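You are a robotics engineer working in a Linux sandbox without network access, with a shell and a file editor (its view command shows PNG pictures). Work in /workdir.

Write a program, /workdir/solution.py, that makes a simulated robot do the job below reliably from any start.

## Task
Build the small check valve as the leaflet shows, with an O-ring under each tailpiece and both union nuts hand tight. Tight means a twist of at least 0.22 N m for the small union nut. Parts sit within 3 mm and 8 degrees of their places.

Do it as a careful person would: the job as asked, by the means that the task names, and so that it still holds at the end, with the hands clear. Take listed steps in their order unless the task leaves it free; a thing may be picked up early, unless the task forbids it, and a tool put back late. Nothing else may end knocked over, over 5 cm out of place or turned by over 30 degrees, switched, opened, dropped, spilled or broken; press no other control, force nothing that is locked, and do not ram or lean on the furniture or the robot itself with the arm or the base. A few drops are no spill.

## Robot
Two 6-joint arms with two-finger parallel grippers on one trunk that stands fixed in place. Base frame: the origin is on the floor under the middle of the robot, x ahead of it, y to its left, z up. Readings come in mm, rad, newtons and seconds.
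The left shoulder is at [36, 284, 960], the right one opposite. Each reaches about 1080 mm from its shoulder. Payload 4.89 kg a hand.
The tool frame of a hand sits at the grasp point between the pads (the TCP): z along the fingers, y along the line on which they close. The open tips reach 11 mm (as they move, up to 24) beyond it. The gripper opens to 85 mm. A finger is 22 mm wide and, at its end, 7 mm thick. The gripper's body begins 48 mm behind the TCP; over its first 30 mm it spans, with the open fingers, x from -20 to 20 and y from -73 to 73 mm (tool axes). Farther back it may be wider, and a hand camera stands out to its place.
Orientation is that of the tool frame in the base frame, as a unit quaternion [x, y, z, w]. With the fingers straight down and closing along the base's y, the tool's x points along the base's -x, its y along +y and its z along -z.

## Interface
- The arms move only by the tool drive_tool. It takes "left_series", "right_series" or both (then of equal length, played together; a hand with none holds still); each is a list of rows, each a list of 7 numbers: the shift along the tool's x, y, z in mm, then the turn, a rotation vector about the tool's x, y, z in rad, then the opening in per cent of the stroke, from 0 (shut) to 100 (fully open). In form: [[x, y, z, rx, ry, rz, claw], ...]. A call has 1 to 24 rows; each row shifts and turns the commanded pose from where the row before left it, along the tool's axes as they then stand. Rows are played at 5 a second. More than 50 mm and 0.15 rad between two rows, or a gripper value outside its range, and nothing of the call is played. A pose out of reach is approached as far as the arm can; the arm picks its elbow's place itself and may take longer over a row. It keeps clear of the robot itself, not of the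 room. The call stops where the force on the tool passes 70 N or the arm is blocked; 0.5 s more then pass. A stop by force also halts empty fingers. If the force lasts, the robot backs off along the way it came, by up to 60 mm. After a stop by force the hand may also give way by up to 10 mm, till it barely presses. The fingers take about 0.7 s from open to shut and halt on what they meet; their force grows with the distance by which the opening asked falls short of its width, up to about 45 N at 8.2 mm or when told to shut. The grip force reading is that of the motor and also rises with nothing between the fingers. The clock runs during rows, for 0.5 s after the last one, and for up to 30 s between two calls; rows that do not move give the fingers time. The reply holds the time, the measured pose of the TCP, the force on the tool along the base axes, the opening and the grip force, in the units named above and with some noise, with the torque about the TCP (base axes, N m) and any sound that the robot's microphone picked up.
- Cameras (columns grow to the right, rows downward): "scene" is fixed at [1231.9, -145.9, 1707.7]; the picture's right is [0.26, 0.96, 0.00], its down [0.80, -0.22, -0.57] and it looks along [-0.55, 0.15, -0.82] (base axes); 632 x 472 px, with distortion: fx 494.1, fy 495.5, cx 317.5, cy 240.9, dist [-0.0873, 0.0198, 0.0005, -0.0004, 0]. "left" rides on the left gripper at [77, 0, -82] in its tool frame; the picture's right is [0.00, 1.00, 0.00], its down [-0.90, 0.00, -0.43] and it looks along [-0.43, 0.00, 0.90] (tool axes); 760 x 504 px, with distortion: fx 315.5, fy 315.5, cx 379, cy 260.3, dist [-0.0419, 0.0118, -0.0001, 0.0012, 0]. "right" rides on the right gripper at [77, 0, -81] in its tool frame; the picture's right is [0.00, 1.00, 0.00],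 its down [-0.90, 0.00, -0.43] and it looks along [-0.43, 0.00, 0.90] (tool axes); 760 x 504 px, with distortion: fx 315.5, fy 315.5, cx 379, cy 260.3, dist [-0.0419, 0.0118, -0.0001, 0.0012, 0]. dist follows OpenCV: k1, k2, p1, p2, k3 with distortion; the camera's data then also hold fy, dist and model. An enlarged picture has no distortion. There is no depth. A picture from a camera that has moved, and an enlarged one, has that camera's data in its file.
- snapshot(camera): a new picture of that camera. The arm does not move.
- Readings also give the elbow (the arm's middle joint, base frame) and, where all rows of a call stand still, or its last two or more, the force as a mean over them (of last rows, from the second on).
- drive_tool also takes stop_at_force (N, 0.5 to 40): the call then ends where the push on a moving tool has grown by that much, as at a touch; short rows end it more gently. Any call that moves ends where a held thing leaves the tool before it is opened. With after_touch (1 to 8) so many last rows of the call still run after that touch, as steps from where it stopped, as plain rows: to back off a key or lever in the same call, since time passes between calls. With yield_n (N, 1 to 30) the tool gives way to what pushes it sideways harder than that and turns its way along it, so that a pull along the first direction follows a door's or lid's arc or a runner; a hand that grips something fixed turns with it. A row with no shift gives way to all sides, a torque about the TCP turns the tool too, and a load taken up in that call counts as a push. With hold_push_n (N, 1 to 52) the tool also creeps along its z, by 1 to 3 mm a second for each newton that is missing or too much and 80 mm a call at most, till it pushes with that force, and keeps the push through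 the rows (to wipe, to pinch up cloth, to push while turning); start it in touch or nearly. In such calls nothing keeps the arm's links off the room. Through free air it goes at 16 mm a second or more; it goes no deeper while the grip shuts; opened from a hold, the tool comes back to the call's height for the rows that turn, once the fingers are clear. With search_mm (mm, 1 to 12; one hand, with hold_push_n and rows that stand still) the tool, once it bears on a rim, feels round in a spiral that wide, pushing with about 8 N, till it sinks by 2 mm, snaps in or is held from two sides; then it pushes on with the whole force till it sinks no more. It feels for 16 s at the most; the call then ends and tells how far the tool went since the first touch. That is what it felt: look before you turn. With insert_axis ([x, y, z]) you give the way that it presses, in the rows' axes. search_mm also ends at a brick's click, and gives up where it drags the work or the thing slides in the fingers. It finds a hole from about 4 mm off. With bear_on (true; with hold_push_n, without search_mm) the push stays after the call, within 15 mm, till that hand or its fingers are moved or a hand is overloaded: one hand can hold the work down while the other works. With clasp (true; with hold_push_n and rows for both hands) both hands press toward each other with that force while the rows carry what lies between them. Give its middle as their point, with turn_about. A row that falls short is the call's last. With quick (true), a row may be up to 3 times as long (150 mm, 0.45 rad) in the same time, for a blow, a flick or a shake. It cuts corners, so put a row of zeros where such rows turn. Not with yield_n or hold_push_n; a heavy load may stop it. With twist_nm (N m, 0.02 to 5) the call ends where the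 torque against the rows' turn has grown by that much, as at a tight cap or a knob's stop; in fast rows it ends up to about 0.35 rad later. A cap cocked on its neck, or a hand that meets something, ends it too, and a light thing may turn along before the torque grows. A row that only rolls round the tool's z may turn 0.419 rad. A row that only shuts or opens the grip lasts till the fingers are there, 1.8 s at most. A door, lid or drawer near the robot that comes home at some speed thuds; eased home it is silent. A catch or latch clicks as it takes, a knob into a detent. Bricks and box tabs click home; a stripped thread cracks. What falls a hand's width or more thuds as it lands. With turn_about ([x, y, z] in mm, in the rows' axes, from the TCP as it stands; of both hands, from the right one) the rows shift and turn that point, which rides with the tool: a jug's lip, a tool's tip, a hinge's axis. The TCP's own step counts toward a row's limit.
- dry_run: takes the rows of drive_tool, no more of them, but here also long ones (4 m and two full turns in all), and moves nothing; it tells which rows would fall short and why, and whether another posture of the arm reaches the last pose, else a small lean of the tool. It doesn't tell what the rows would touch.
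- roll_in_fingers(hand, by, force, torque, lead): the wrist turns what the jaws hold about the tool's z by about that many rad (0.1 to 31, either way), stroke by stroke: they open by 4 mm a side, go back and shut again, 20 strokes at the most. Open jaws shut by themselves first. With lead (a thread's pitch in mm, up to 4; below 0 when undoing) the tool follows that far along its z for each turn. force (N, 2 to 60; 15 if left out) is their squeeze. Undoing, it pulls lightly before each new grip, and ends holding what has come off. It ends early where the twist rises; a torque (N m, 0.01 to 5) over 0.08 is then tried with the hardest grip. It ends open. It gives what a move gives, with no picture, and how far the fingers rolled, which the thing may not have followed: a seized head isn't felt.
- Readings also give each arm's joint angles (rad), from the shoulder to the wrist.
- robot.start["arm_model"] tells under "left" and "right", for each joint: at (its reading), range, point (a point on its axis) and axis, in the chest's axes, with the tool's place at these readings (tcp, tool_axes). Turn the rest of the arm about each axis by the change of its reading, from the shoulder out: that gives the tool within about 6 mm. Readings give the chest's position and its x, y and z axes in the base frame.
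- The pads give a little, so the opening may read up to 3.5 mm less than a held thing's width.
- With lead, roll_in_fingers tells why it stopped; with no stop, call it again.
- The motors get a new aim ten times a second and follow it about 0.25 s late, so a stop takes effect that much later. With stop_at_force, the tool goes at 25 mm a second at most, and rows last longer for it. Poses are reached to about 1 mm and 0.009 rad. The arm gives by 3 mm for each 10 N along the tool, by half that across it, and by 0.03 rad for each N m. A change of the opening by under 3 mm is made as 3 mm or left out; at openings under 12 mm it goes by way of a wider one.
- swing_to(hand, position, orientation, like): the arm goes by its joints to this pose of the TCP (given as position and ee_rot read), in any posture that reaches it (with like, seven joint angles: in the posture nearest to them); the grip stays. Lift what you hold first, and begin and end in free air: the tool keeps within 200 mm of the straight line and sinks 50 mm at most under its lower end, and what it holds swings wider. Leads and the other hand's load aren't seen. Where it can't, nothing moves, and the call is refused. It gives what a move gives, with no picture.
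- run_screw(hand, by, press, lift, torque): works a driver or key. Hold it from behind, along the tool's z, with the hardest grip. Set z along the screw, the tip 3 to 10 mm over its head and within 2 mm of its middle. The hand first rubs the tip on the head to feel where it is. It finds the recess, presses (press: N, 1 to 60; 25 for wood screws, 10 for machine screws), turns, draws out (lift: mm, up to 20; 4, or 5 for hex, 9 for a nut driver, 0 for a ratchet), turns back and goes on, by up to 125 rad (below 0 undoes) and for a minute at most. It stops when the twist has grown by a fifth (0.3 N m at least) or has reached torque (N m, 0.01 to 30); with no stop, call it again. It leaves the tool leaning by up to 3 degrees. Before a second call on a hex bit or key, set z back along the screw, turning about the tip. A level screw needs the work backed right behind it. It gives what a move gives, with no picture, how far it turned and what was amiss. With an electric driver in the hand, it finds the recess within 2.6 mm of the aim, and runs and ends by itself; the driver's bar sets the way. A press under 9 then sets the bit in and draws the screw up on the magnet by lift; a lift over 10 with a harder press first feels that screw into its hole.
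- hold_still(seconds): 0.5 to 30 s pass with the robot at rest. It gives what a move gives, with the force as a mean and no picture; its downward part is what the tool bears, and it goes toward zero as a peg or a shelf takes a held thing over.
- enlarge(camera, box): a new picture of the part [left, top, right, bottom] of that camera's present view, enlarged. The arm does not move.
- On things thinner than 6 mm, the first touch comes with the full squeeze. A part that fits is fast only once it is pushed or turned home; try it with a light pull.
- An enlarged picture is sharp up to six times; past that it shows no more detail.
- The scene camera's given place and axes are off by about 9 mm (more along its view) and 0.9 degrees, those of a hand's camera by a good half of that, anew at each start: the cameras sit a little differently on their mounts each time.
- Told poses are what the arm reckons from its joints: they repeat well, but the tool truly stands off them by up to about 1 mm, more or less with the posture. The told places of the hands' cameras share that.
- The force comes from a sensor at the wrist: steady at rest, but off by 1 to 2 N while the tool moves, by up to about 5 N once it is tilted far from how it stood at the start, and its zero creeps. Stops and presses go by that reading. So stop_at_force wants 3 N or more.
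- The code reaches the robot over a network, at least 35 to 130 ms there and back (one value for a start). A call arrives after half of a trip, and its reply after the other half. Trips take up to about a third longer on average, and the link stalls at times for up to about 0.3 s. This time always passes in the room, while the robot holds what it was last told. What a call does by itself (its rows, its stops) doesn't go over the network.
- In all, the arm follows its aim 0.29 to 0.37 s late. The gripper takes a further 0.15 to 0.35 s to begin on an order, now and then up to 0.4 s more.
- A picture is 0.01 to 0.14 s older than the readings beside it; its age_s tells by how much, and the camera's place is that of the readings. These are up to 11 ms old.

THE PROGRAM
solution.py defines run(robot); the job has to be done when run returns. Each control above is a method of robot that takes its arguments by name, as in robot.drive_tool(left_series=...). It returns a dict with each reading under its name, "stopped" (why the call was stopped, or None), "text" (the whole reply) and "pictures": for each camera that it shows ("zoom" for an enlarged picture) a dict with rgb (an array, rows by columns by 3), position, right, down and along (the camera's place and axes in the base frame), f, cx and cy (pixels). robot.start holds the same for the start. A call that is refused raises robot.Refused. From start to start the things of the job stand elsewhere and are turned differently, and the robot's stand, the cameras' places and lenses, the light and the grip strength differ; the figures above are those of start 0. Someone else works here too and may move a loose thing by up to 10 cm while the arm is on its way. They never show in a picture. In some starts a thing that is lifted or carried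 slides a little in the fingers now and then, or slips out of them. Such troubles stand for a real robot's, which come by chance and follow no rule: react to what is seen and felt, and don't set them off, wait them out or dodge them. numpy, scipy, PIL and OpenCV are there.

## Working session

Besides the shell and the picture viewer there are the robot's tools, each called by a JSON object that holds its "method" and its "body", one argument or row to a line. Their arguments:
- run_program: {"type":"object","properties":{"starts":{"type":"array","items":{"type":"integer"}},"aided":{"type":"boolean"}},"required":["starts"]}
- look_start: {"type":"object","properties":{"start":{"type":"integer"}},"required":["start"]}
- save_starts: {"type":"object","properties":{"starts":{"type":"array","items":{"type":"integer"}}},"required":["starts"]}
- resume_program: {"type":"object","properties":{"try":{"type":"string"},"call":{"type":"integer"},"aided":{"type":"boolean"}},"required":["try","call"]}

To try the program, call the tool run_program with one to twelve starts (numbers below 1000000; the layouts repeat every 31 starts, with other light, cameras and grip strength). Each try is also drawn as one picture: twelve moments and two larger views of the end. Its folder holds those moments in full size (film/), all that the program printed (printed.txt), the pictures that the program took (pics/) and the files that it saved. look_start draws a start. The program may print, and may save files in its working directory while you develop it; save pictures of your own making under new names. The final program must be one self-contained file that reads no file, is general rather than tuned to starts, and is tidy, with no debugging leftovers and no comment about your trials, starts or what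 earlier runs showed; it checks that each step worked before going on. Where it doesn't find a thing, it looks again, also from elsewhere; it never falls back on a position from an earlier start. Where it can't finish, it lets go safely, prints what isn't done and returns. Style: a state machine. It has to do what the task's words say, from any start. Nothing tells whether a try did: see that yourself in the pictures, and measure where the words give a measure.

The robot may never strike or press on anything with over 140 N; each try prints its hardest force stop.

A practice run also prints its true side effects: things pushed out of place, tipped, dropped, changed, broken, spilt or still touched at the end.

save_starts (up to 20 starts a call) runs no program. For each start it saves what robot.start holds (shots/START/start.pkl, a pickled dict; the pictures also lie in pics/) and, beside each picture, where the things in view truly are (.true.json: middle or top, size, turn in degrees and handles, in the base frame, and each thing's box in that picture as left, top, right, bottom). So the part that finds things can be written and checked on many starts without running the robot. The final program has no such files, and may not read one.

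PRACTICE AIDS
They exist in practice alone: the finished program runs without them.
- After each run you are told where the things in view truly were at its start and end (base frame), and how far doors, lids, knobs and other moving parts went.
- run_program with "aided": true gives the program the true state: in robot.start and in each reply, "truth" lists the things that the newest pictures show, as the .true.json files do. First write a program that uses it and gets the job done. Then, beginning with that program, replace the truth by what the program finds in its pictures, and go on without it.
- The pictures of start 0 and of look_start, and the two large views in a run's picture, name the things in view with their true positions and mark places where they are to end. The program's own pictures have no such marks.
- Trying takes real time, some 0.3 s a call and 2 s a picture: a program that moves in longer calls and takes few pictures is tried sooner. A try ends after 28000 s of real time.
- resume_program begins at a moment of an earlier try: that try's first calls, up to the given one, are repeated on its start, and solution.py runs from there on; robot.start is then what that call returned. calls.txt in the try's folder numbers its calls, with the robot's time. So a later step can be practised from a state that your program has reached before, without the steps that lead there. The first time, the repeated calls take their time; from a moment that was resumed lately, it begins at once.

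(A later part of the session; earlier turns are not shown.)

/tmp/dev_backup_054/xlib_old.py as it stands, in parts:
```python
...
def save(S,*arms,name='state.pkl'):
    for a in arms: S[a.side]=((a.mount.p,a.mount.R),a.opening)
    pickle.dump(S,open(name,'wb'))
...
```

{"method": "run_program", "body": {
  "starts": [251,252,253,254,255,256,257,258,259,260,261,262],
  "aided": false
}}

```text
start 251: the program ran to its end; ended at 1287 s after 735 calls; force stops 0; side effects: none; picture: runs/056_start251/film.png
truly, at the start (base frame, mm): clear valve body middle [767.0, -38.0, 823.0], turned -87.0 degrees; grey ball cage middle [933.0, -129.0, 795.0], turned -157.0 degrees; orange check ball middle [713.0, -128.0, 783.0], turned 158.0 degrees; thick seat seal middle [845.0, -160.0, 781.0], turned 0.0 degrees; small tailpiece middle [592.0, -35.0, 783.0], turned 7.0 degrees; small tailpiece middle [588.0, -216.0, 780.0], turned -166.0 degrees; white seat carrier middle [620.0, -117.0, 783.0], turned -164.0 degrees; thin o-ring middle [515.0, -65.0, 780.0], turned 0.0 degrees; small union nut middle [920.0, -65.0, 782.0], turned 0.0 degrees; thin o-ring middle [515.0, -150.0, 780.0], turned 0.0 degrees; small union nut middle [937.0, -227.0, 777.0], turned -57.0 degrees; inlet union nut middle [545.0, 148.0, 791.0], turned -114.0 degrees; inlet tailpiece middle [528.0, 156.0, 791.0], turned 66.0 degrees; clear check valve middle [600.0, 124.0, 791.0], turned 66.0 degrees; outlet union nut middle [656.0, 99.0, 791.0], turned 66.0 degrees; outlet tailpiece middle [673.0, 91.0, 791.0], turned -114.0 degrees
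truly, at the end (base frame, mm): clear valve body middle [717.0, -90.0, 851.0], turned -94.0 degrees; small tailpiece middle [717.0, -89.0, 917.0], turned -2.0 degrees; small tailpiece middle [717.0, -89.0, 785.0], turned 162.0 degrees; white seat carrier middle [717.0, -90.0, 889.0], turned -172.0 degrees; small union nut middle [717.0, -90.0, 901.0], turned -179.0 degrees; small union nut middle [717.0, -90.0, 800.0], turned -132.0 degrees; valve leaflet middle [574.0, 377.0, 893.0], turned 1.0 degrees
truly, parts that move: desk sign back leaf turns from -20 (shut) to 0 (open) degrees: 0 at the start, 0 to 0 on the way, 0 at the end
insert: the seat seal does not sit properly in the fingers
nut tight at 0.38 N m
nut tight at 0.38 N m

start 252: the program ran to its end; ended at 1195 s after 729 calls; force stops 0; side effects: none; picture: runs/056_start252/film.png
truly, at the start (base frame, mm): clear valve body middle [718.0, 63.0, 823.0], turned 77.0 degrees; grey ball cage middle [746.0, -19.0, 796.0], turned -71.0 degrees; orange check ball middle [589.0, 36.0, 781.0], turned -121.0 degrees; thick seat seal middle [795.0, -10.0, 781.0], turned 0.0 degrees; small tailpiece middle [530.0, 58.0, 783.0], turned -92.0 degrees; small tailpiece middle [634.0, -66.0, 780.0], turned 15.0 degrees; white seat carrier middle [591.0, 127.0, 783.0], turned 164.0 degrees; thin o-ring middle [465.0, 85.0, 780.0], turned 0.0 degrees; small union nut middle [803.0, 104.0, 782.0], turned 1.0 degrees; thin o-ring middle [465.0, 0.0, 780.0], turned 0.0 degrees; small union nut middle [973.0, -25.0, 782.0], turned 95.0 degrees; valve leaflet middle [514.0, 500.0, 893.0], turned 0.0 degrees; clear check valve middle [550.0, 274.0, 791.0], turned 66.0 degrees; outlet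 union nut middle [606.0, 249.0, 791.0], turned 66.0 degrees; outlet tailpiece middle [623.0, 241.0, 791.0], turned -114.0 degrees; inlet union nut middle [495.0, 298.0, 791.0], turned -114.0 degrees
truly, at the end (base frame, mm): clear valve body middle [701.0, 40.0, 851.0], turned 68.0 degrees; grey ball cage middle [701.0, 41.0, 846.0], turned -67.0 degrees; orange check ball middle [701.0, 41.0, 857.0], turned 123.0 degrees; thick seat seal middle [701.0, 41.0, 873.0], turned -1.0 degrees; small tailpiece middle [701.0, 41.0, 917.0], turned -97.0 degrees; small tailpiece middle [701.0, 41.0, 785.0], turned -10.0 degrees; white seat carrier middle [701.0, 40.0, 889.0], turned 157.0 degrees; small union nut middle [701.0, 40.0, 901.0], turned -175.0 degrees; small union nut middle [701.0, 40.0, 800.0], turned 98.0 degrees; valve leaflet middle [514.0, 500.0, 893.0], turned 0.0 degrees
nut tight at 0.36 N m
nut tight at 0.36 N m

start 253: the program ran to its end; ended at 1214 s after 723 calls; force stops 0; side effects: none; picture: runs/056_start253/film.png
truly, at the start (base frame, mm): clear valve body middle [742.0, 297.0, 785.0], turned -3.0 degrees; grey ball cage middle [856.0, 117.0, 795.0], turned -112.0 degrees; orange check ball middle [633.0, 168.0, 781.0], turned -172.0 degrees; thick seat seal middle [845.0, 40.0, 781.0], turned 0.0 degrees; small tailpiece middle [587.0, 55.0, 783.0], turned -127.0 degrees; small tailpiece middle [783.0, 4.0, 784.0], turned 56.0 degrees; white seat carrier middle [675.0, 98.0, 784.0], turned 38.0 degrees; thin o-ring middle [515.0, 135.0, 780.0], turned 0.0 degrees; small union nut middle [920.0, 135.0, 782.0], turned 0.0 degrees; thin o-ring middle [515.0, 50.0, 780.0], turned 0.0 degrees; small union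 nut middle [963.0, 63.0, 782.0], turned -71.0 degrees; inlet union nut middle [545.0, 348.0, 791.0], turned -114.0 degrees; inlet tailpiece middle [528.0, 356.0, 791.0], turned 66.0 degrees; valve leaflet middle [570.0, 536.0, 893.0], turned -2.0 degrees; clear check valve middle [600.0, 324.0, 791.0], turned 66.0 degrees; outlet union nut middle [656.0, 299.0, 791.0], turned 66.0 degrees
truly, at the end (base frame, mm): clear valve body middle [721.0, 70.0, 851.0], turned -27.0 degrees; grey ball cage middle [721.0, 71.0, 846.0], turned -118.0 degrees; thick seat seal middle [721.0, 71.0, 873.0], turned -5.0 degrees; small tailpiece middle [721.0, 71.0, 917.0], turned -133.0 degrees; small tailpiece middle [721.0, 71.0, 785.0], turned -41.0 degrees; white seat carrier middle [721.0, 70.0, 889.0], turned 35.0 degrees; small union nut middle [721.0, 70.0, 800.0], turned -171.0 degrees; small union nut middle [721.0, 70.0, 901.0], turned 109.0 degrees; valve leaflet middle [570.0, 536.0, 893.0], turned -2.0 degrees
truly, parts that move: desk sign back leaf turns from -20 (shut) to 0 (open) degrees: 0 at the start, 0 to 0 on the way, 0 at the end
nut tight at 0.36 N m
nut tight at 0.37 N m

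start 254: the program ran to its end; ended at 1333 s after 798 calls; force stops 0; side effects: none; picture: runs/056_start254/film.png
truly, at the start (base frame, mm): clear valve body middle [536.0, 149.0, 785.0], turned 39.0 degrees; grey ball cage middle [867.0, -40.0, 795.0], turned -94.0 degrees; orange check ball middle [704.0, -83.0, 783.0], turned -75.0 degrees; thick seat seal middle [795.0, -60.0, 781.0], turned 0.0 degrees; small tailpiece middle [481.0, 98.0, 780.0], turned -16.0 degrees; small tailpiece middle [408.0, 58.0, 780.0], turned -88.0 degrees; white seat carrier middle [570.0, -70.0, 783.0], turned 77.0 degrees; thin o-ring middle [465.0, 35.0, 780.0], turned 0.0 degrees; small union nut middle [860.0, 32.0, 782.0], turned 98.0 degrees; thin o-ring middle [465.0, -50.0, 780.0], turned 0.0 degrees; small union nut middle [1002.0, -14.0, 777.0], turned 37.0 degrees; inlet union nut middle [495.0, 249.0, 791.0], turned -114.0 degrees; inlet tailpiece middle [478.0, 256.0, 791.0], turned 66.0 degrees; clear check valve middle [551.0, 224.0, 791.0], turned 66.0 degrees; outlet union nut middle [607.0, 200.0, 791.0], turned 66.0 degrees; outlet tailpiece middle [624.0, 192.0, 791.0], turned -114.0 degrees
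truly, at the end (base frame, mm): clear valve body middle [701.0, -9.0, 851.0], turned -33.0 degrees; grey ball cage middle [702.0, -9.0, 846.0], turned -101.0 degrees; orange check ball middle [702.0, -9.0, 857.0], turned 112.0 degrees; thick seat seal middle [702.0, -9.0, 873.0], turned 2.0 degrees; small tailpiece middle [702.0, -9.0, 917.0], turned -21.0 degrees; white seat carrier middle [701.0, -9.0, 889.0], turned 76.0 degrees; small union nut middle [701.0, -9.0, 901.0], turned -77.0 degrees; small union nut middle [701.0, -9.0, 800.0], turned 103.0 degrees; valve leaflet middle [520.0, 460.0, 893.0], turned 0.0 degrees
stand: the left hand cannot get at the body
nut tight at 0.43 N m
nut tight at 0.35 N m

start 255: the program ran to its end; ended at 1141 s after 692 calls; force stops 0; side effects: none; picture: runs/056_start255/film.png
truly, at the start (base frame, mm): clear valve body middle [668.0, 125.0, 823.0], turned -76.0 degrees; grey ball cage middle [756.0, 50.0, 795.0], turned -27.0 degrees; orange check ball middle [503.0, 193.0, 771.0], turned 117.0 degrees; thick seat seal middle [745.0, -10.0, 781.0], turned 0.0 degrees; small tailpiece middle [483.0, 145.0, 780.0], turned -13.0 degrees; small tailpiece middle [568.0, -66.0, 780.0], turned -15.0 degrees; white seat carrier middle [677.0, 48.0, 785.0], turned -13.0 degrees; thin o-ring middle [415.0, 85.0, 780.0], turned 0.0 degrees; small union nut middle [820.0, 85.0, 782.0], turned 0.0 degrees; thin o-ring middle [415.0, 0.0, 780.0], turned 0.0 degrees; small union nut middle [896.0, 52.0, 782.0], turned -95.0 degrees; red desk sign middle [729.0, 396.0, 807.0], turned -16.0 degrees; desk sign back leaf middle [735.0, 415.0, 807.0], turned to 0.0 degrees (shut -20.0, open 0.0); outlet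 tailpiece middle [573.0, 241.0, 791.0], turned -114.0 degrees; outlet union nut middle [556.0, 249.0, 791.0], turned 66.0 degrees; clear check valve middle [500.0, 274.0, 791.0], turned 66.0 degrees
truly, at the end (base frame, mm): clear valve body middle [651.0, 38.0, 851.0], turned -98.0 degrees; grey ball cage middle [652.0, 38.0, 846.0], turned -13.0 degrees; orange check ball middle [652.0, 38.0, 857.0], turned -85.0 degrees; thick seat seal middle [652.0, 38.0, 873.0], turned 9.0 degrees; small tailpiece middle [652.0, 39.0, 917.0], turned -11.0 degrees; small tailpiece middle [652.0, 39.0, 785.0], turned 30.0 degrees; white seat carrier middle [651.0, 38.0, 889.0], turned 0.0 degrees; small union nut middle [651.0, 38.0, 800.0], turned -176.0 degrees; thin o-ring middle [651.0, 38.0, 800.0], turned 13.0 degrees; small union nut middle [651.0, 38.0, 901.0], turned 105.0 degrees; valve leaflet middle [473.0, 516.0, 893.0], turned 2.0 degrees
truly, parts that move: desk sign back leaf turns from -20 (shut) to 0 (open) degrees: 0 at the start, 0 to 0 on the way, 0 at the end
nut tight at 0.38 N m
nut tight at 0.37 N m

start 256: the program ran to its end; ended at 1351 s after 789 calls; force stops 0; side effects: none; picture: runs/056_start256/film.png
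truly, at the start (base frame, mm): clear valve body middle [690.0, 101.0, 784.0], turned 178.0 degrees; grey ball cage middle [750.0, -137.0, 796.0], turned 167.0 degrees; orange check ball middle [644.0, -161.0, 783.0], turned 130.0 degrees; thick seat seal middle [795.0, -160.0, 781.0], turned 0.0 degrees; small tailpiece middle [535.0, -4.0, 780.0], turned 107.0 degrees; small tailpiece middle [533.0, -111.0, 783.0], turned 143.0 degrees; white seat carrier middle [697.0, -113.0, 785.0], turned 103.0 degrees; thin o-ring middle [465.0, -65.0, 780.0], turned 0.0 degrees; small union nut middle [856.0, -53.0, 782.0], turned -108.0 degrees; thin o-ring middle [465.0, -150.0, 780.0], turned 0.0 degrees; small union nut middle [949.0, -127.0, 782.0], turned 20.0 degrees; plywood valve board middle [700.0, -110.0, 769.0], turned 0.0 degrees; inlet tailpiece middle [478.0, 156.0, 791.0], turned 66.0 degrees; inlet union nut middle [495.0, 148.0, 791.0], turned -114.0 degrees; valve leaflet middle [524.0, 316.0, 893.0], turned 1.0 degrees; clear check valve middle [550.0, 124.0, 791.0], turned 66.0 degrees
truly, at the end (base frame, mm): clear valve body middle [692.0, -111.0, 851.0], turned -103.0 degrees; small tailpiece middle [692.0, -110.0, 785.0], turned -114.0 degrees; small tailpiece middle [692.0, -110.0, 917.0], turned -127.0 degrees; white seat carrier middle [692.0, -111.0, 889.0], turned -166.0 degrees; small union nut middle [692.0, -111.0, 901.0], turned 168.0 degrees; small union nut middle [692.0, -111.0, 800.0], turned 144.0 degrees
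truly, parts that move: desk sign back leaf turns from -20 (shut) to 0 (open) degrees: 0 at the start, 0 to 0 on the way, 0 at the end
nut tight at 0.37 N m
stand: no body is at [ 690. -110.  849.]
nut tight at 0.35 N m

start 257: the program ran to its end; ended at 1193 s after 743 calls; force stops 0; side effects: none; picture: runs/056_start257/film.png
truly, at the start (base frame, mm): clear valve body middle [617.0, 49.0, 823.0], turned 175.0 degrees; grey ball cage middle [728.0, 48.0, 795.0], turned -5.0 degrees; orange check ball middle [611.0, 124.0, 781.0], turned -63.0 degrees; thick seat seal middle [745.0, -10.0, 781.0], turned 0.0 degrees; small tailpiece middle [564.0, -65.0, 780.0], turned -58.0 degrees; small tailpiece middle [501.0, -49.0, 783.0], turned -176.0 degrees; white seat carrier middle [516.0, 110.0, 783.0], turned 58.0 degrees; thin o-ring middle [415.0, 85.0, 780.0], turned 0.0 degrees; small union nut middle [818.0, 69.0, 782.0], turned 8.0 degrees; thin o-ring middle [415.0, 0.0, 780.0], turned 0.0 degrees; small union nut middle [939.0, 92.0, 780.0], turned 121.0 degrees; plywood valve board middle [650.0, 40.0, 769.0], turned 0.0 degrees; valve leaflet middle [475.0, 501.0, 893.0], turned 1.0 degrees; red desk sign middle [729.0, 396.0, 807.0], turned -16.0 degrees; outlet tailpiece middle [573.0, 241.0, 791.0], turned -114.0 degrees; outlet union nut middle [556.0, 249.0, 791.0], turned 66.0 degrees
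truly, at the end (base frame, mm): clear valve body middle [651.0, 41.0, 851.0], turned 168.0 degrees; grey ball cage middle [652.0, 41.0, 846.0], turned -4.0 degrees; orange check ball middle [652.0, 41.0, 857.0], turned -49.0 degrees; thick seat seal middle [652.0, 41.0, 873.0], turned -2.0 degrees; small tailpiece middle [652.0, 41.0, 785.0], turned 66.0 degrees; small tailpiece middle [652.0, 41.0, 917.0], turned -179.0 degrees; white seat carrier middle [651.0, 41.0, 889.0], turned 55.0 degrees; small union nut middle [651.0, 41.0, 901.0], turned -168.0 degrees; thin o-ring middle [651.0, 41.0, 800.0], turned 10.0 degrees; small union nut middle [651.0, 41.0, 800.0], turned 100.0 degrees; valve leaflet middle [475.0, 501.0, 893.0], turned 1.0 degrees
truly, parts that move: desk sign back leaf turns from -20 (shut) to 0 (open) degrees: 0 at the start, 0 to 0 on the way, 0 at the end
nut tight at 0.39 N m
nut tight at 0.38 N m

start 258: the program ran to its end; ended at 1217 s after 733 calls; force stops 0; side effects: none; picture: runs/056_start258/film.png
truly, at the start (base frame, mm): clear valve body middle [673.0, -85.0, 823.0], turned 127.0 degrees; grey ball cage middle [845.0, 112.0, 774.0], turned 179.0 degrees; orange check ball middle [736.0, 104.0, 771.0], turned -46.0 degrees; thick seat seal middle [845.0, -60.0, 781.0], turned 0.0 degrees; small tailpiece middle [589.0, 51.0, 783.0], turned 126.0 degrees; small tailpiece middle [586.0, -30.0, 783.0], turned -166.0 degrees; white seat carrier middle [655.0, 72.0, 783.0], turned -23.0 degrees; thin o-ring middle [515.0, 35.0, 780.0], turned 0.0 degrees; small union nut middle [818.0, 24.0, 783.0], turned 77.0 degrees; thin o-ring middle [515.0, -50.0, 780.0], turned 0.0 degrees; small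 union nut middle [947.0, -116.0, 779.0], turned -55.0 degrees; valve leaflet middle [577.0, 478.0, 893.0], turned 0.0 degrees; clear check valve middle [600.0, 224.0, 791.0], turned 66.0 degrees; inlet union nut middle [545.0, 248.0, 791.0], turned -114.0 degrees; outlet union nut middle [656.0, 199.0, 791.0], turned 66.0 degrees; red desk sign middle [829.0, 346.0, 807.0], turned -16.0 degrees
truly, at the end (base frame, mm): clear valve body middle [749.0, -10.0, 851.0], turned 174.0 degrees; grey ball cage middle [749.0, -9.0, 846.0], turned 77.0 degrees; orange check ball middle [749.0, -9.0, 857.0], turned 7.0 degrees; thick seat seal middle [749.0, -9.0, 873.0], turned 2.0 degrees; small tailpiece middle [749.0, -9.0, 785.0], turned -122.0 degrees; small tailpiece middle [749.0, -9.0, 917.0], turned -177.0 degrees; white seat carrier middle [749.0, -10.0, 889.0], turned -21.0 degrees; small union nut middle [749.0, -10.0, 901.0], turned -96.0 degrees; small union nut middle [749.0, -10.0, 800.0], turned -120.0 degrees; valve leaflet middle [577.0, 478.0, 893.0], turned 0.0 degrees
truly, parts that move: desk sign back leaf turns from -20 (shut) to 0 (open) degrees: 0 at the start, 0 to 0 on the way, 0 at the end
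nut tight at 0.38 N m
nut tight at 0.41 N m

start 259: the program ran to its end; ended at 1312 s after 792 calls; force stops 0; side effects: none; picture: runs/056_start259/film.png
truly, at the start (base frame, mm): clear valve body middle [705.0, 89.0, 823.0], turned -27.0 degrees; grey ball cage middle [792.0, 54.0, 795.0], turned -143.0 degrees; orange check ball middle [612.0, 151.0, 771.0], turned -121.0 degrees; thick seat seal middle [795.0, -10.0, 781.0], turned 0.0 degrees; small tailpiece middle [549.0, 104.0, 783.0], turned 137.0 degrees; small tailpiece middle [689.0, -47.0, 784.0], turned -35.0 degrees; white seat carrier middle [582.0, 41.0, 783.0], turned -93.0 degrees; thin o-ring middle [465.0, 85.0, 780.0], turned 0.0 degrees; small union nut middle [870.0, 85.0, 782.0], turned 0.0 degrees; thin o-ring middle [465.0, 0.0, 780.0], turned 0.0 degrees; small union nut middle [969.0, -18.0, 782.0], turned -41.0 degrees; valve leaflet middle [514.0, 528.0, 893.0], turned 0.0 degrees; inlet union nut middle [495.0, 298.0, 791.0], turned -114.0 degrees; inlet tailpiece middle [478.0, 306.0, 791.0], turned 66.0 degrees; clear check valve middle [550.0, 274.0, 791.0], turned 66.0 degrees; outlet union nut middle [606.0, 249.0, 791.0], turned 66.0 degrees
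truly, at the end (base frame, mm): clear valve body middle [700.0, 40.0, 851.0], turned -19.0 degrees; small tailpiece middle [701.0, 41.0, 917.0], turned 132.0 degrees; small tailpiece middle [701.0, 41.0, 785.0], turned 46.0 degrees; white seat carrier middle [700.0, 40.0, 889.0], turned -98.0 degrees; small union nut middle [700.0, 40.0, 901.0], turned -179.0 degrees; small union nut middle [700.0, 40.0, 800.0], turned -142.0 degrees; valve leaflet middle [514.0, 528.0, 893.0], turned 0.0 degrees
truly, parts that move: desk sign back leaf turns from -20 (shut) to 0 (open) degrees: 0 at the start, 0 to 0 on the way, 0 at the end
tighten: the left arm was stopped: stopped in row 4 (left hand): the held thing left the tool; the commanded pose is now the measured one
nut tight at 0.39 N m
nut tight at 0.38 N m

start 260: the program ran to its end; ended at 1148 s after 691 calls; force stops 0; side effects: none; picture: runs/056_start260/film.png
truly, at the start (base frame, mm): clear valve body middle [724.0, -42.0, 823.0], turned -27.0 degrees; grey ball cage middle [799.0, -97.0, 796.0], turned -13.0 degrees; orange check ball middle [656.0, -111.0, 781.0], turned -33.0 degrees; thick seat seal middle [845.0, -160.0, 781.0], turned 0.0 degrees; small tailpiece middle [598.0, -23.0, 783.0], turned 0.0 degrees; small tailpiece middle [598.0, -217.0, 780.0], turned 58.0 degrees; white seat carrier middle [736.0, -137.0, 785.0], turned -165.0 degrees; thin o-ring middle [515.0, -65.0, 780.0], turned 0.0 degrees; small union nut middle [903.0, -148.0, 782.0], turned -100.0 degrees; thin o-ring middle [515.0, -150.0, 780.0], turned 0.0 degrees; small union nut middle [939.0, -62.0, 782.0], turned -69.0 degrees; inlet tailpiece middle [528.0, 156.0, 791.0], turned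 66.0 degrees; inlet union nut middle [545.0, 148.0, 791.0], turned -114.0 degrees; clear check valve middle [600.0, 124.0, 791.0], turned 66.0 degrees; valve leaflet middle [572.0, 373.0, 893.0], turned 1.0 degrees; outlet union nut middle [656.0, 99.0, 791.0], turned 66.0 degrees
truly, at the end (base frame, mm): clear valve body middle [720.0, -91.0, 851.0], turned -28.0 degrees; grey ball cage middle [720.0, -91.0, 846.0], turned -7.0 degrees; thick seat seal middle [720.0, -91.0, 873.0], turned -1.0 degrees; small tailpiece middle [720.0, -91.0, 917.0], turned -3.0 degrees; small tailpiece middle [721.0, -91.0, 785.0], turned -61.0 degrees; white seat carrier middle [720.0, -91.0, 889.0], turned -164.0 degrees; small union nut middle [720.0, -91.0, 800.0], turned -97.0 degrees; small union nut middle [720.0, -91.0, 901.0], turned 116.0 degrees; valve leaflet middle [572.0, 373.0, 893.0], turned 1.0 degrees
truly, parts that move: desk sign back leaf turns from -20 (shut) to 0 (open) degrees: 0 at the start, 0 to 0 on the way, 0 at the end
nut tight at 0.38 N m
nut tight at 0.35 N m

start 261: the program ran to its end; ended at 1233 s after 752 calls; force stops 0; side effects: none; picture: runs/056_start261/film.png
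truly, at the start (base frame, mm): clear valve body middle [641.0, 77.0, 823.0], turned -103.0 degrees; grey ball cage middle [760.0, 62.0, 795.0], turned 85.0 degrees; orange check ball middle [558.0, 54.0, 781.0], turned 114.0 degrees; thick seat seal middle [745.0, -10.0, 781.0], turned 0.0 degrees; small tailpiece middle [660.0, -61.0, 782.0], turned -88.0 degrees; small tailpiece middle [479.0, 100.0, 783.0], turned 105.0 degrees; white seat carrier middle [640.0, 156.0, 773.0], turned -17.0 degrees; thin o-ring middle [415.0, 85.0, 780.0], turned 0.0 degrees; small union nut middle [742.0, 123.0, 782.0], turned 85.0 degrees; thin o-ring middle [415.0, 0.0, 780.0], turned 0.0 degrees; small union nut middle [924.0, -50.0, 779.0], turned -37.0 degrees; outlet union nut middle [556.0, 249.0, 791.0], turned 66.0 degrees; outlet tailpiece middle [573.0, 241.0, 791.0], turned -114.0 degrees; clear check valve middle [500.0, 274.0, 791.0], turned 66.0 degrees; inlet union nut middle [445.0, 298.0, 791.0], turned -114.0 degrees; valve leaflet middle [476.0, 479.0, 893.0], turned 0.0 degrees
truly, at the end (base frame, mm): clear valve body middle [652.0, 41.0, 851.0], turned -56.0 degrees; grey ball cage middle [652.0, 42.0, 846.0], turned 128.0 degrees; orange check ball middle [652.0, 42.0, 857.0], turned -174.0 degrees; thick seat seal middle [652.0, 42.0, 873.0], turned 42.0 degrees; small tailpiece middle [652.0, 42.0, 917.0], turned 143.0 degrees; white seat carrier middle [652.0, 41.0, 889.0], turned 22.0 degrees; small union nut middle [652.0, 41.0, 901.0], turned -51.0 degrees; thin o-ring middle [652.0, 41.0, 800.0], turned 45.0 degrees; small union nut middle [652.0, 41.0, 800.0], turned -98.0 degrees; valve leaflet middle [476.0, 479.0, 893.0], turned 0.0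 degrees
truly, parts that move: desk sign back leaf turns from -20 (shut) to 0 (open) degrees: 0 at the start, 0 to 0 on the way, 0 at the end
nut tight at 0.37 N m
nut tight at 0.34 N m

start 262: the program ran to its end; ended at 1328 s after 792 calls; force stops 0; side effects: none; picture: runs/056_start262/film.png
truly, at the start (base frame, mm): clear valve body middle [734.0, -34.0, 823.0], turned -79.0 degrees; grey ball cage middle [805.0, 22.0, 795.0], turned 123.0 degrees; orange check ball middle [661.0, -58.0, 783.0], turned -130.0 degrees; thick seat seal middle [795.0, -110.0, 781.0], turned 0.0 degrees; small tailpiece middle [527.0, -90.0, 783.0], turned -164.0 degrees; small tailpiece middle [849.0, -149.0, 783.0], turned 167.0 degrees; white seat carrier middle [727.0, 30.0, 783.0], turned 161.0 degrees; thin o-ring middle [465.0, -15.0, 780.0], turned 0.0 degrees; small union nut middle [870.0, -15.0, 782.0], turned 0.0 degrees; thin o-ring middle [465.0, -100.0, 780.0], turned 0.0 degrees; small union nut middle [962.0, -39.0, 782.0], turned 42.0 degrees; valve leaflet middle [517.0, 396.0, 893.0], turned -1.0 degrees; clear check valve middle [550.0, 174.0, 791.0], turned 66.0 degrees; inlet union nut middle [495.0, 198.0, 791.0], turned -114.0 degrees; inlet tailpiece middle [478.0, 206.0, 791.0], turned 66.0 degrees; outlet union nut middle [606.0, 149.0, 791.0], turned 66.0 degrees
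truly, at the end (base frame, mm): clear valve body middle [701.0, -60.0, 851.0], turned -109.0 degrees; grey ball cage middle [702.0, -60.0, 846.0], turned 108.0 degrees; orange check ball middle [702.0, -60.0, 857.0], turned -144.0 degrees; thick seat seal middle [702.0, -60.0, 873.0], turned -30.0 degrees; small tailpiece middle [702.0, -60.0, 917.0], turned 175.0 degrees; small tailpiece middle [702.0, -60.0, 785.0], turned -162.0 degrees; white seat carrier middle [701.0, -60.0, 889.0], turned 146.0 degrees; small union nut middle [701.0, -60.0, 901.0], turned 173.0 degrees; small union nut middle [701.0, -60.0, 800.0], turned -8.0 degrees; valve leaflet middle [517.0, 396.0, 893.0], turned -1.0 degrees
fetch: the seat seal does not sit properly in the fingers
nut tight at 0.38 N m
nut tight at 0.44 N m
```

```bash
cd /workdir; cat dev/ends.py; echo ------; cat dev/checks.py; python3 dev/ends.py 056; cp /tmp/a.png /tmp/ends.png; python3 dev/checks.py 056; cp /tmp/a.png /tmp/checks.png
```

```text
import sys,glob,numpy as np,cv2
from PIL import Image
ims=[]
for r in sorted(glob.glob('/workdir/runs/%s_start*'%sys.argv[1])):
    F=sorted(glob.glob(r+'/film/*'))
    if not F: continue
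    im=np.array(Image.open([f for f in F if 'end' not in f][-1]).convert('RGB')); h,w=im.shape[:2]
    im=cv2.resize(im[int(.3*h):int(.92*h),int(.28*w):int(.9*w)],(400,300),interpolation=cv2.INTER_CUBIC); cv2.putText(im,r.split('start')[1],(5,25),0,.9,(255,0,0),2); ims.append(im)
while len(ims)%4: ims.append(0*ims[0])
Image.fromarray(np.vstack([np.hstack(ims[i:i+4]) for i in range(0,len(ims),4)])).save('/tmp/a.png')
------
import sys,glob,json,numpy as np,cv2
from PIL import Image
rows=[]
for r in sorted(glob.glob('/workdir/runs/%s_start*'%sys.argv[1])):
    F=sorted(glob.glob(r+'/pics/*zoom.json'),key=lambda f:int(f.split('/')[-1].split('_')[0]))[12:]
    S=[f for f in F if abs(np.degrees(np.arccos(-json.load(open(f))['along'][2]))-9)<1.5][1::2]
    if not S: continue
    row=[]
    for f in S[:9]:
        im=np.array(Image.open(f[:-4]+'png').convert('RGB')); h,w=im.shape[:2]
        im=cv2.resize(im[int(.1*h):int(.9*h),w//2-int(.4*h):w//2+int(.4*h)],(130,130),interpolation=cv2.INTER_AREA); row.append((255*(im/255.)**.7).astype('uint8'))
    cv2.putText(row[0],r.split('start')[1],(2,16),0,.6,(255,0,0),2)
    rows.append(row); print(r[-8:],len(S))
n=max(map(len,rows)); rows=[np.hstack(row+[0*row[0]]*(n-len(row))) for row in rows]
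if len(rows)%2: rows.append(0*rows[0])
k=len(rows)//2
Image.fromarray(np.hstack([np.vstack(rows[:k]),np.vstack(rows[k:])])).save('/tmp/a.png')
start251 7
start252 6
start253 6
start254 6
start255 6
start256 6
start257 6
start258 6
start259 6
start260 6
start261 7
start262 6
```

View /tmp/ends.png

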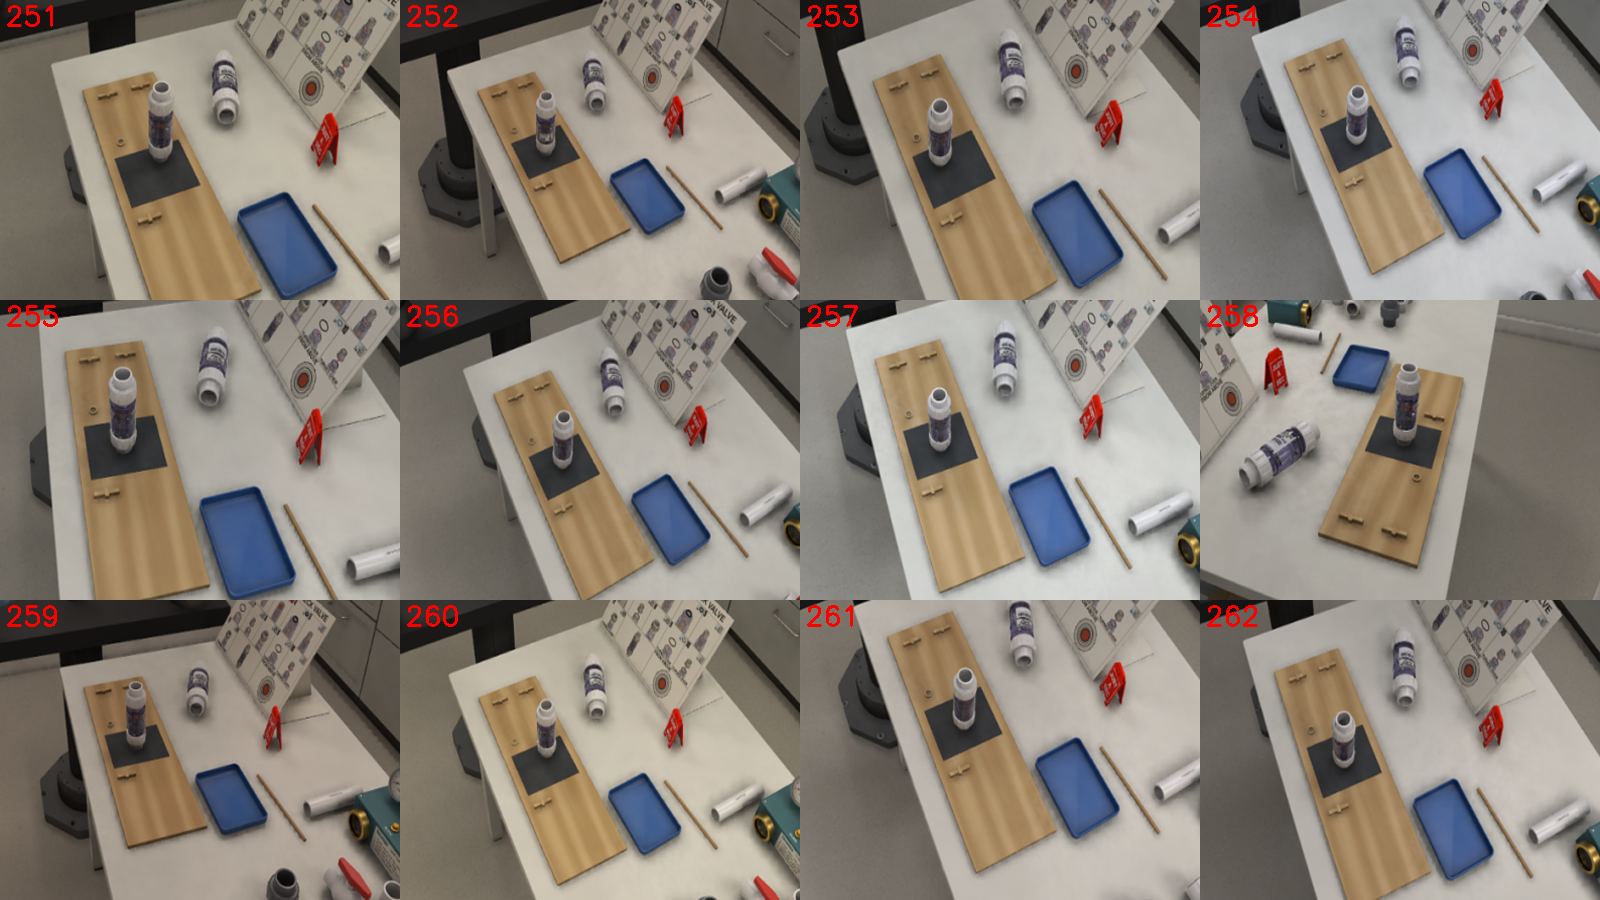

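View /tmp/checks.png

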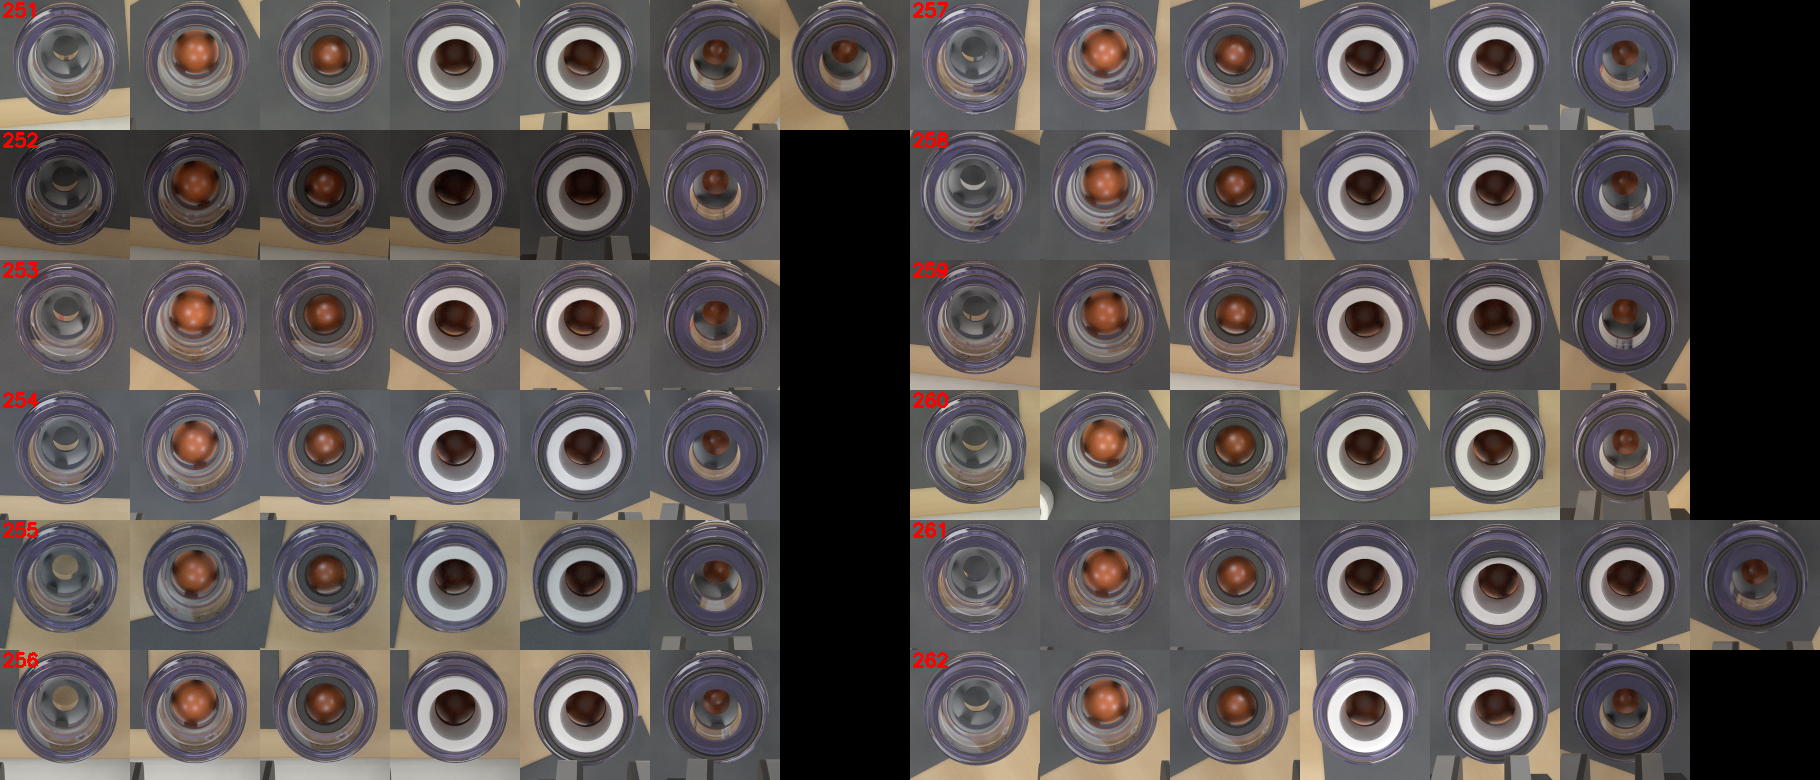

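```bash
cd /workdir; ls runs/056_start256 runs/056_start256/film; head -c 900 runs/056_start256/calls.txt; echo; for s in 251 252 253 254 255 256 257 258 259 260 261 262; do echo "== $s: $(grep -c -i thud runs/056_start$s/calls.txt) thuds; $(grep -c -i 'left the tool' runs/056_start$s/calls.txt) left"; done; ls runs/056_start256/pics | sed -n 1,12p
```

```text
runs/056_start256:
calls.txt
film
film.png
pics
printed.txt
solution.py

runs/056_start256/film:
00_0s.png
01_37s.png
02_88s.png
03_136s.png
04_221s.png
05_311s.png
06_484s.png
07_669s.png
08_827s.png
09_973s.png
10_1199s.png
11_1351s.png
1 0.1 s snapshot
2 0.2 s snapshot
3 8.0 s drive_tool
4 11.1 s drive_tool
5 12.1 s drive_tool
6 12.2 s enlarge
7 16.0 s drive_tool
8 17.0 s drive_tool
9 17.1 s enlarge
10 21.4 s drive_tool
11 22.4 s drive_tool
12 22.5 s enlarge
13 26.1 s drive_tool
14 27.1 s drive_tool
15 27.1 s enlarge
16 31.4 s drive_tool
17 32.4 s drive_tool
18 32.5 s enlarge
19 36.3 s drive_tool
20 37.3 s drive_tool
21 37.4 s enlarge
22 42.1 s drive_tool
23 47.7 s drive_tool
24 48.8 s drive_tool
25 49.8 s drive_tool
26 50.0 s enlarge
27 53.8 s drive_tool
28 54.8 s drive_tool
29 54.9 s enlarge
30 59.3 s drive_tool
31 60.2 s drive_tool
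32 60.3 s enlarge
33 64.1 s drive_tool
34 65.1 s drive_tool
35 65.2 s enlarge
36 69.7 s drive_tool
37 70.6 s drive_tool
38 70.7 s enlarge
39 74.8 s drive_tool
40 75.7 s drive_tool
41 75.8 s enlarge
42 76.9 s drive_tool
43 81.0 s drive_tool
44 82.0 s drive_tool
45 82.0 s snapshot
46 84.2 s
== 251: 0 thuds; 0 left
== 252: 0 thuds; 0 left
== 253: 0 thuds; 0 left
== 254: 0 thuds; 0 left
== 255: 0 thuds; 0 left
== 256: 0 thuds; 0 left
== 257: 0 thuds; 0 left
== 258: 0 thuds; 0 left
== 259: 0 thuds; 0 left
== 260: 0 thuds; 0 left
== 261: 0 thuds; 0 left
== 262: 0 thuds; 0 left
000_left.json
000_left.png
000_right.json
000_right.png
000_scene.json
000_scene.png
001_left.json
001_left.png
002_right.json
002_right.png
007_zoom.json
007_zoom.png
```

```bash
cd /workdir; cat > /tmp/inc.py <<'EOF'
import sys,glob,json,numpy as np,cv2
from PIL import Image
def pics(s):
    F=sorted(glob.glob('/workdir/runs/056_start%s/pics/*.png'%s),key=lambda f:int(f.split('/')[-1].split('_')[0]))
    return [f for f in F if int(f.split('/')[-1].split('_')[0])>2]
rows=[]
for s in sys.argv[1:]:
    F=pics(s); wide=[i for i,f in enumerate(F) if 'zoom' not in f]
    firsts=[i for i in wide if i-1 not in wide][1:]
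    for i in firsts:
        sel=F[i-3:i]+[F[i+1],F[i+4]]+F[i+6:i+7]
        print(s,[f.split('/')[-1][:-4] for f in sel])
        row=[cv2.resize(np.array(Image.open(f).convert('RGB')),(320,212),interpolation=cv2.INTER_AREA) for f in sel]
        cv2.putText(row[0],s,(2,22),0,.8,(255,0,0),2); rows.append(np.hstack(row))
Image.fromarray((255*(np.vstack(rows)/255.)**.8).astype('uint8')).save('/tmp/a.png')
EOF
python3 /tmp/inc.py 251 254 256 259 262
```

```text
251 ['226_zoom', '227_zoom', '236_zoom', '248_left', '261_right', '268_zoom']
254 ['097_zoom', '100_zoom', '104_zoom', '117_left', '131_right', '139_zoom']
256 ['534_zoom', '552_zoom', '555_zoom', '566_left', '579_right', '586_zoom']
259 ['455_zoom', '465_zoom', '474_zoom', '494_left', '509_right', '516_zoom']
262 ['212_zoom', '215_zoom', '220_zoom', '232_left', '246_right', '253_zoom']
```

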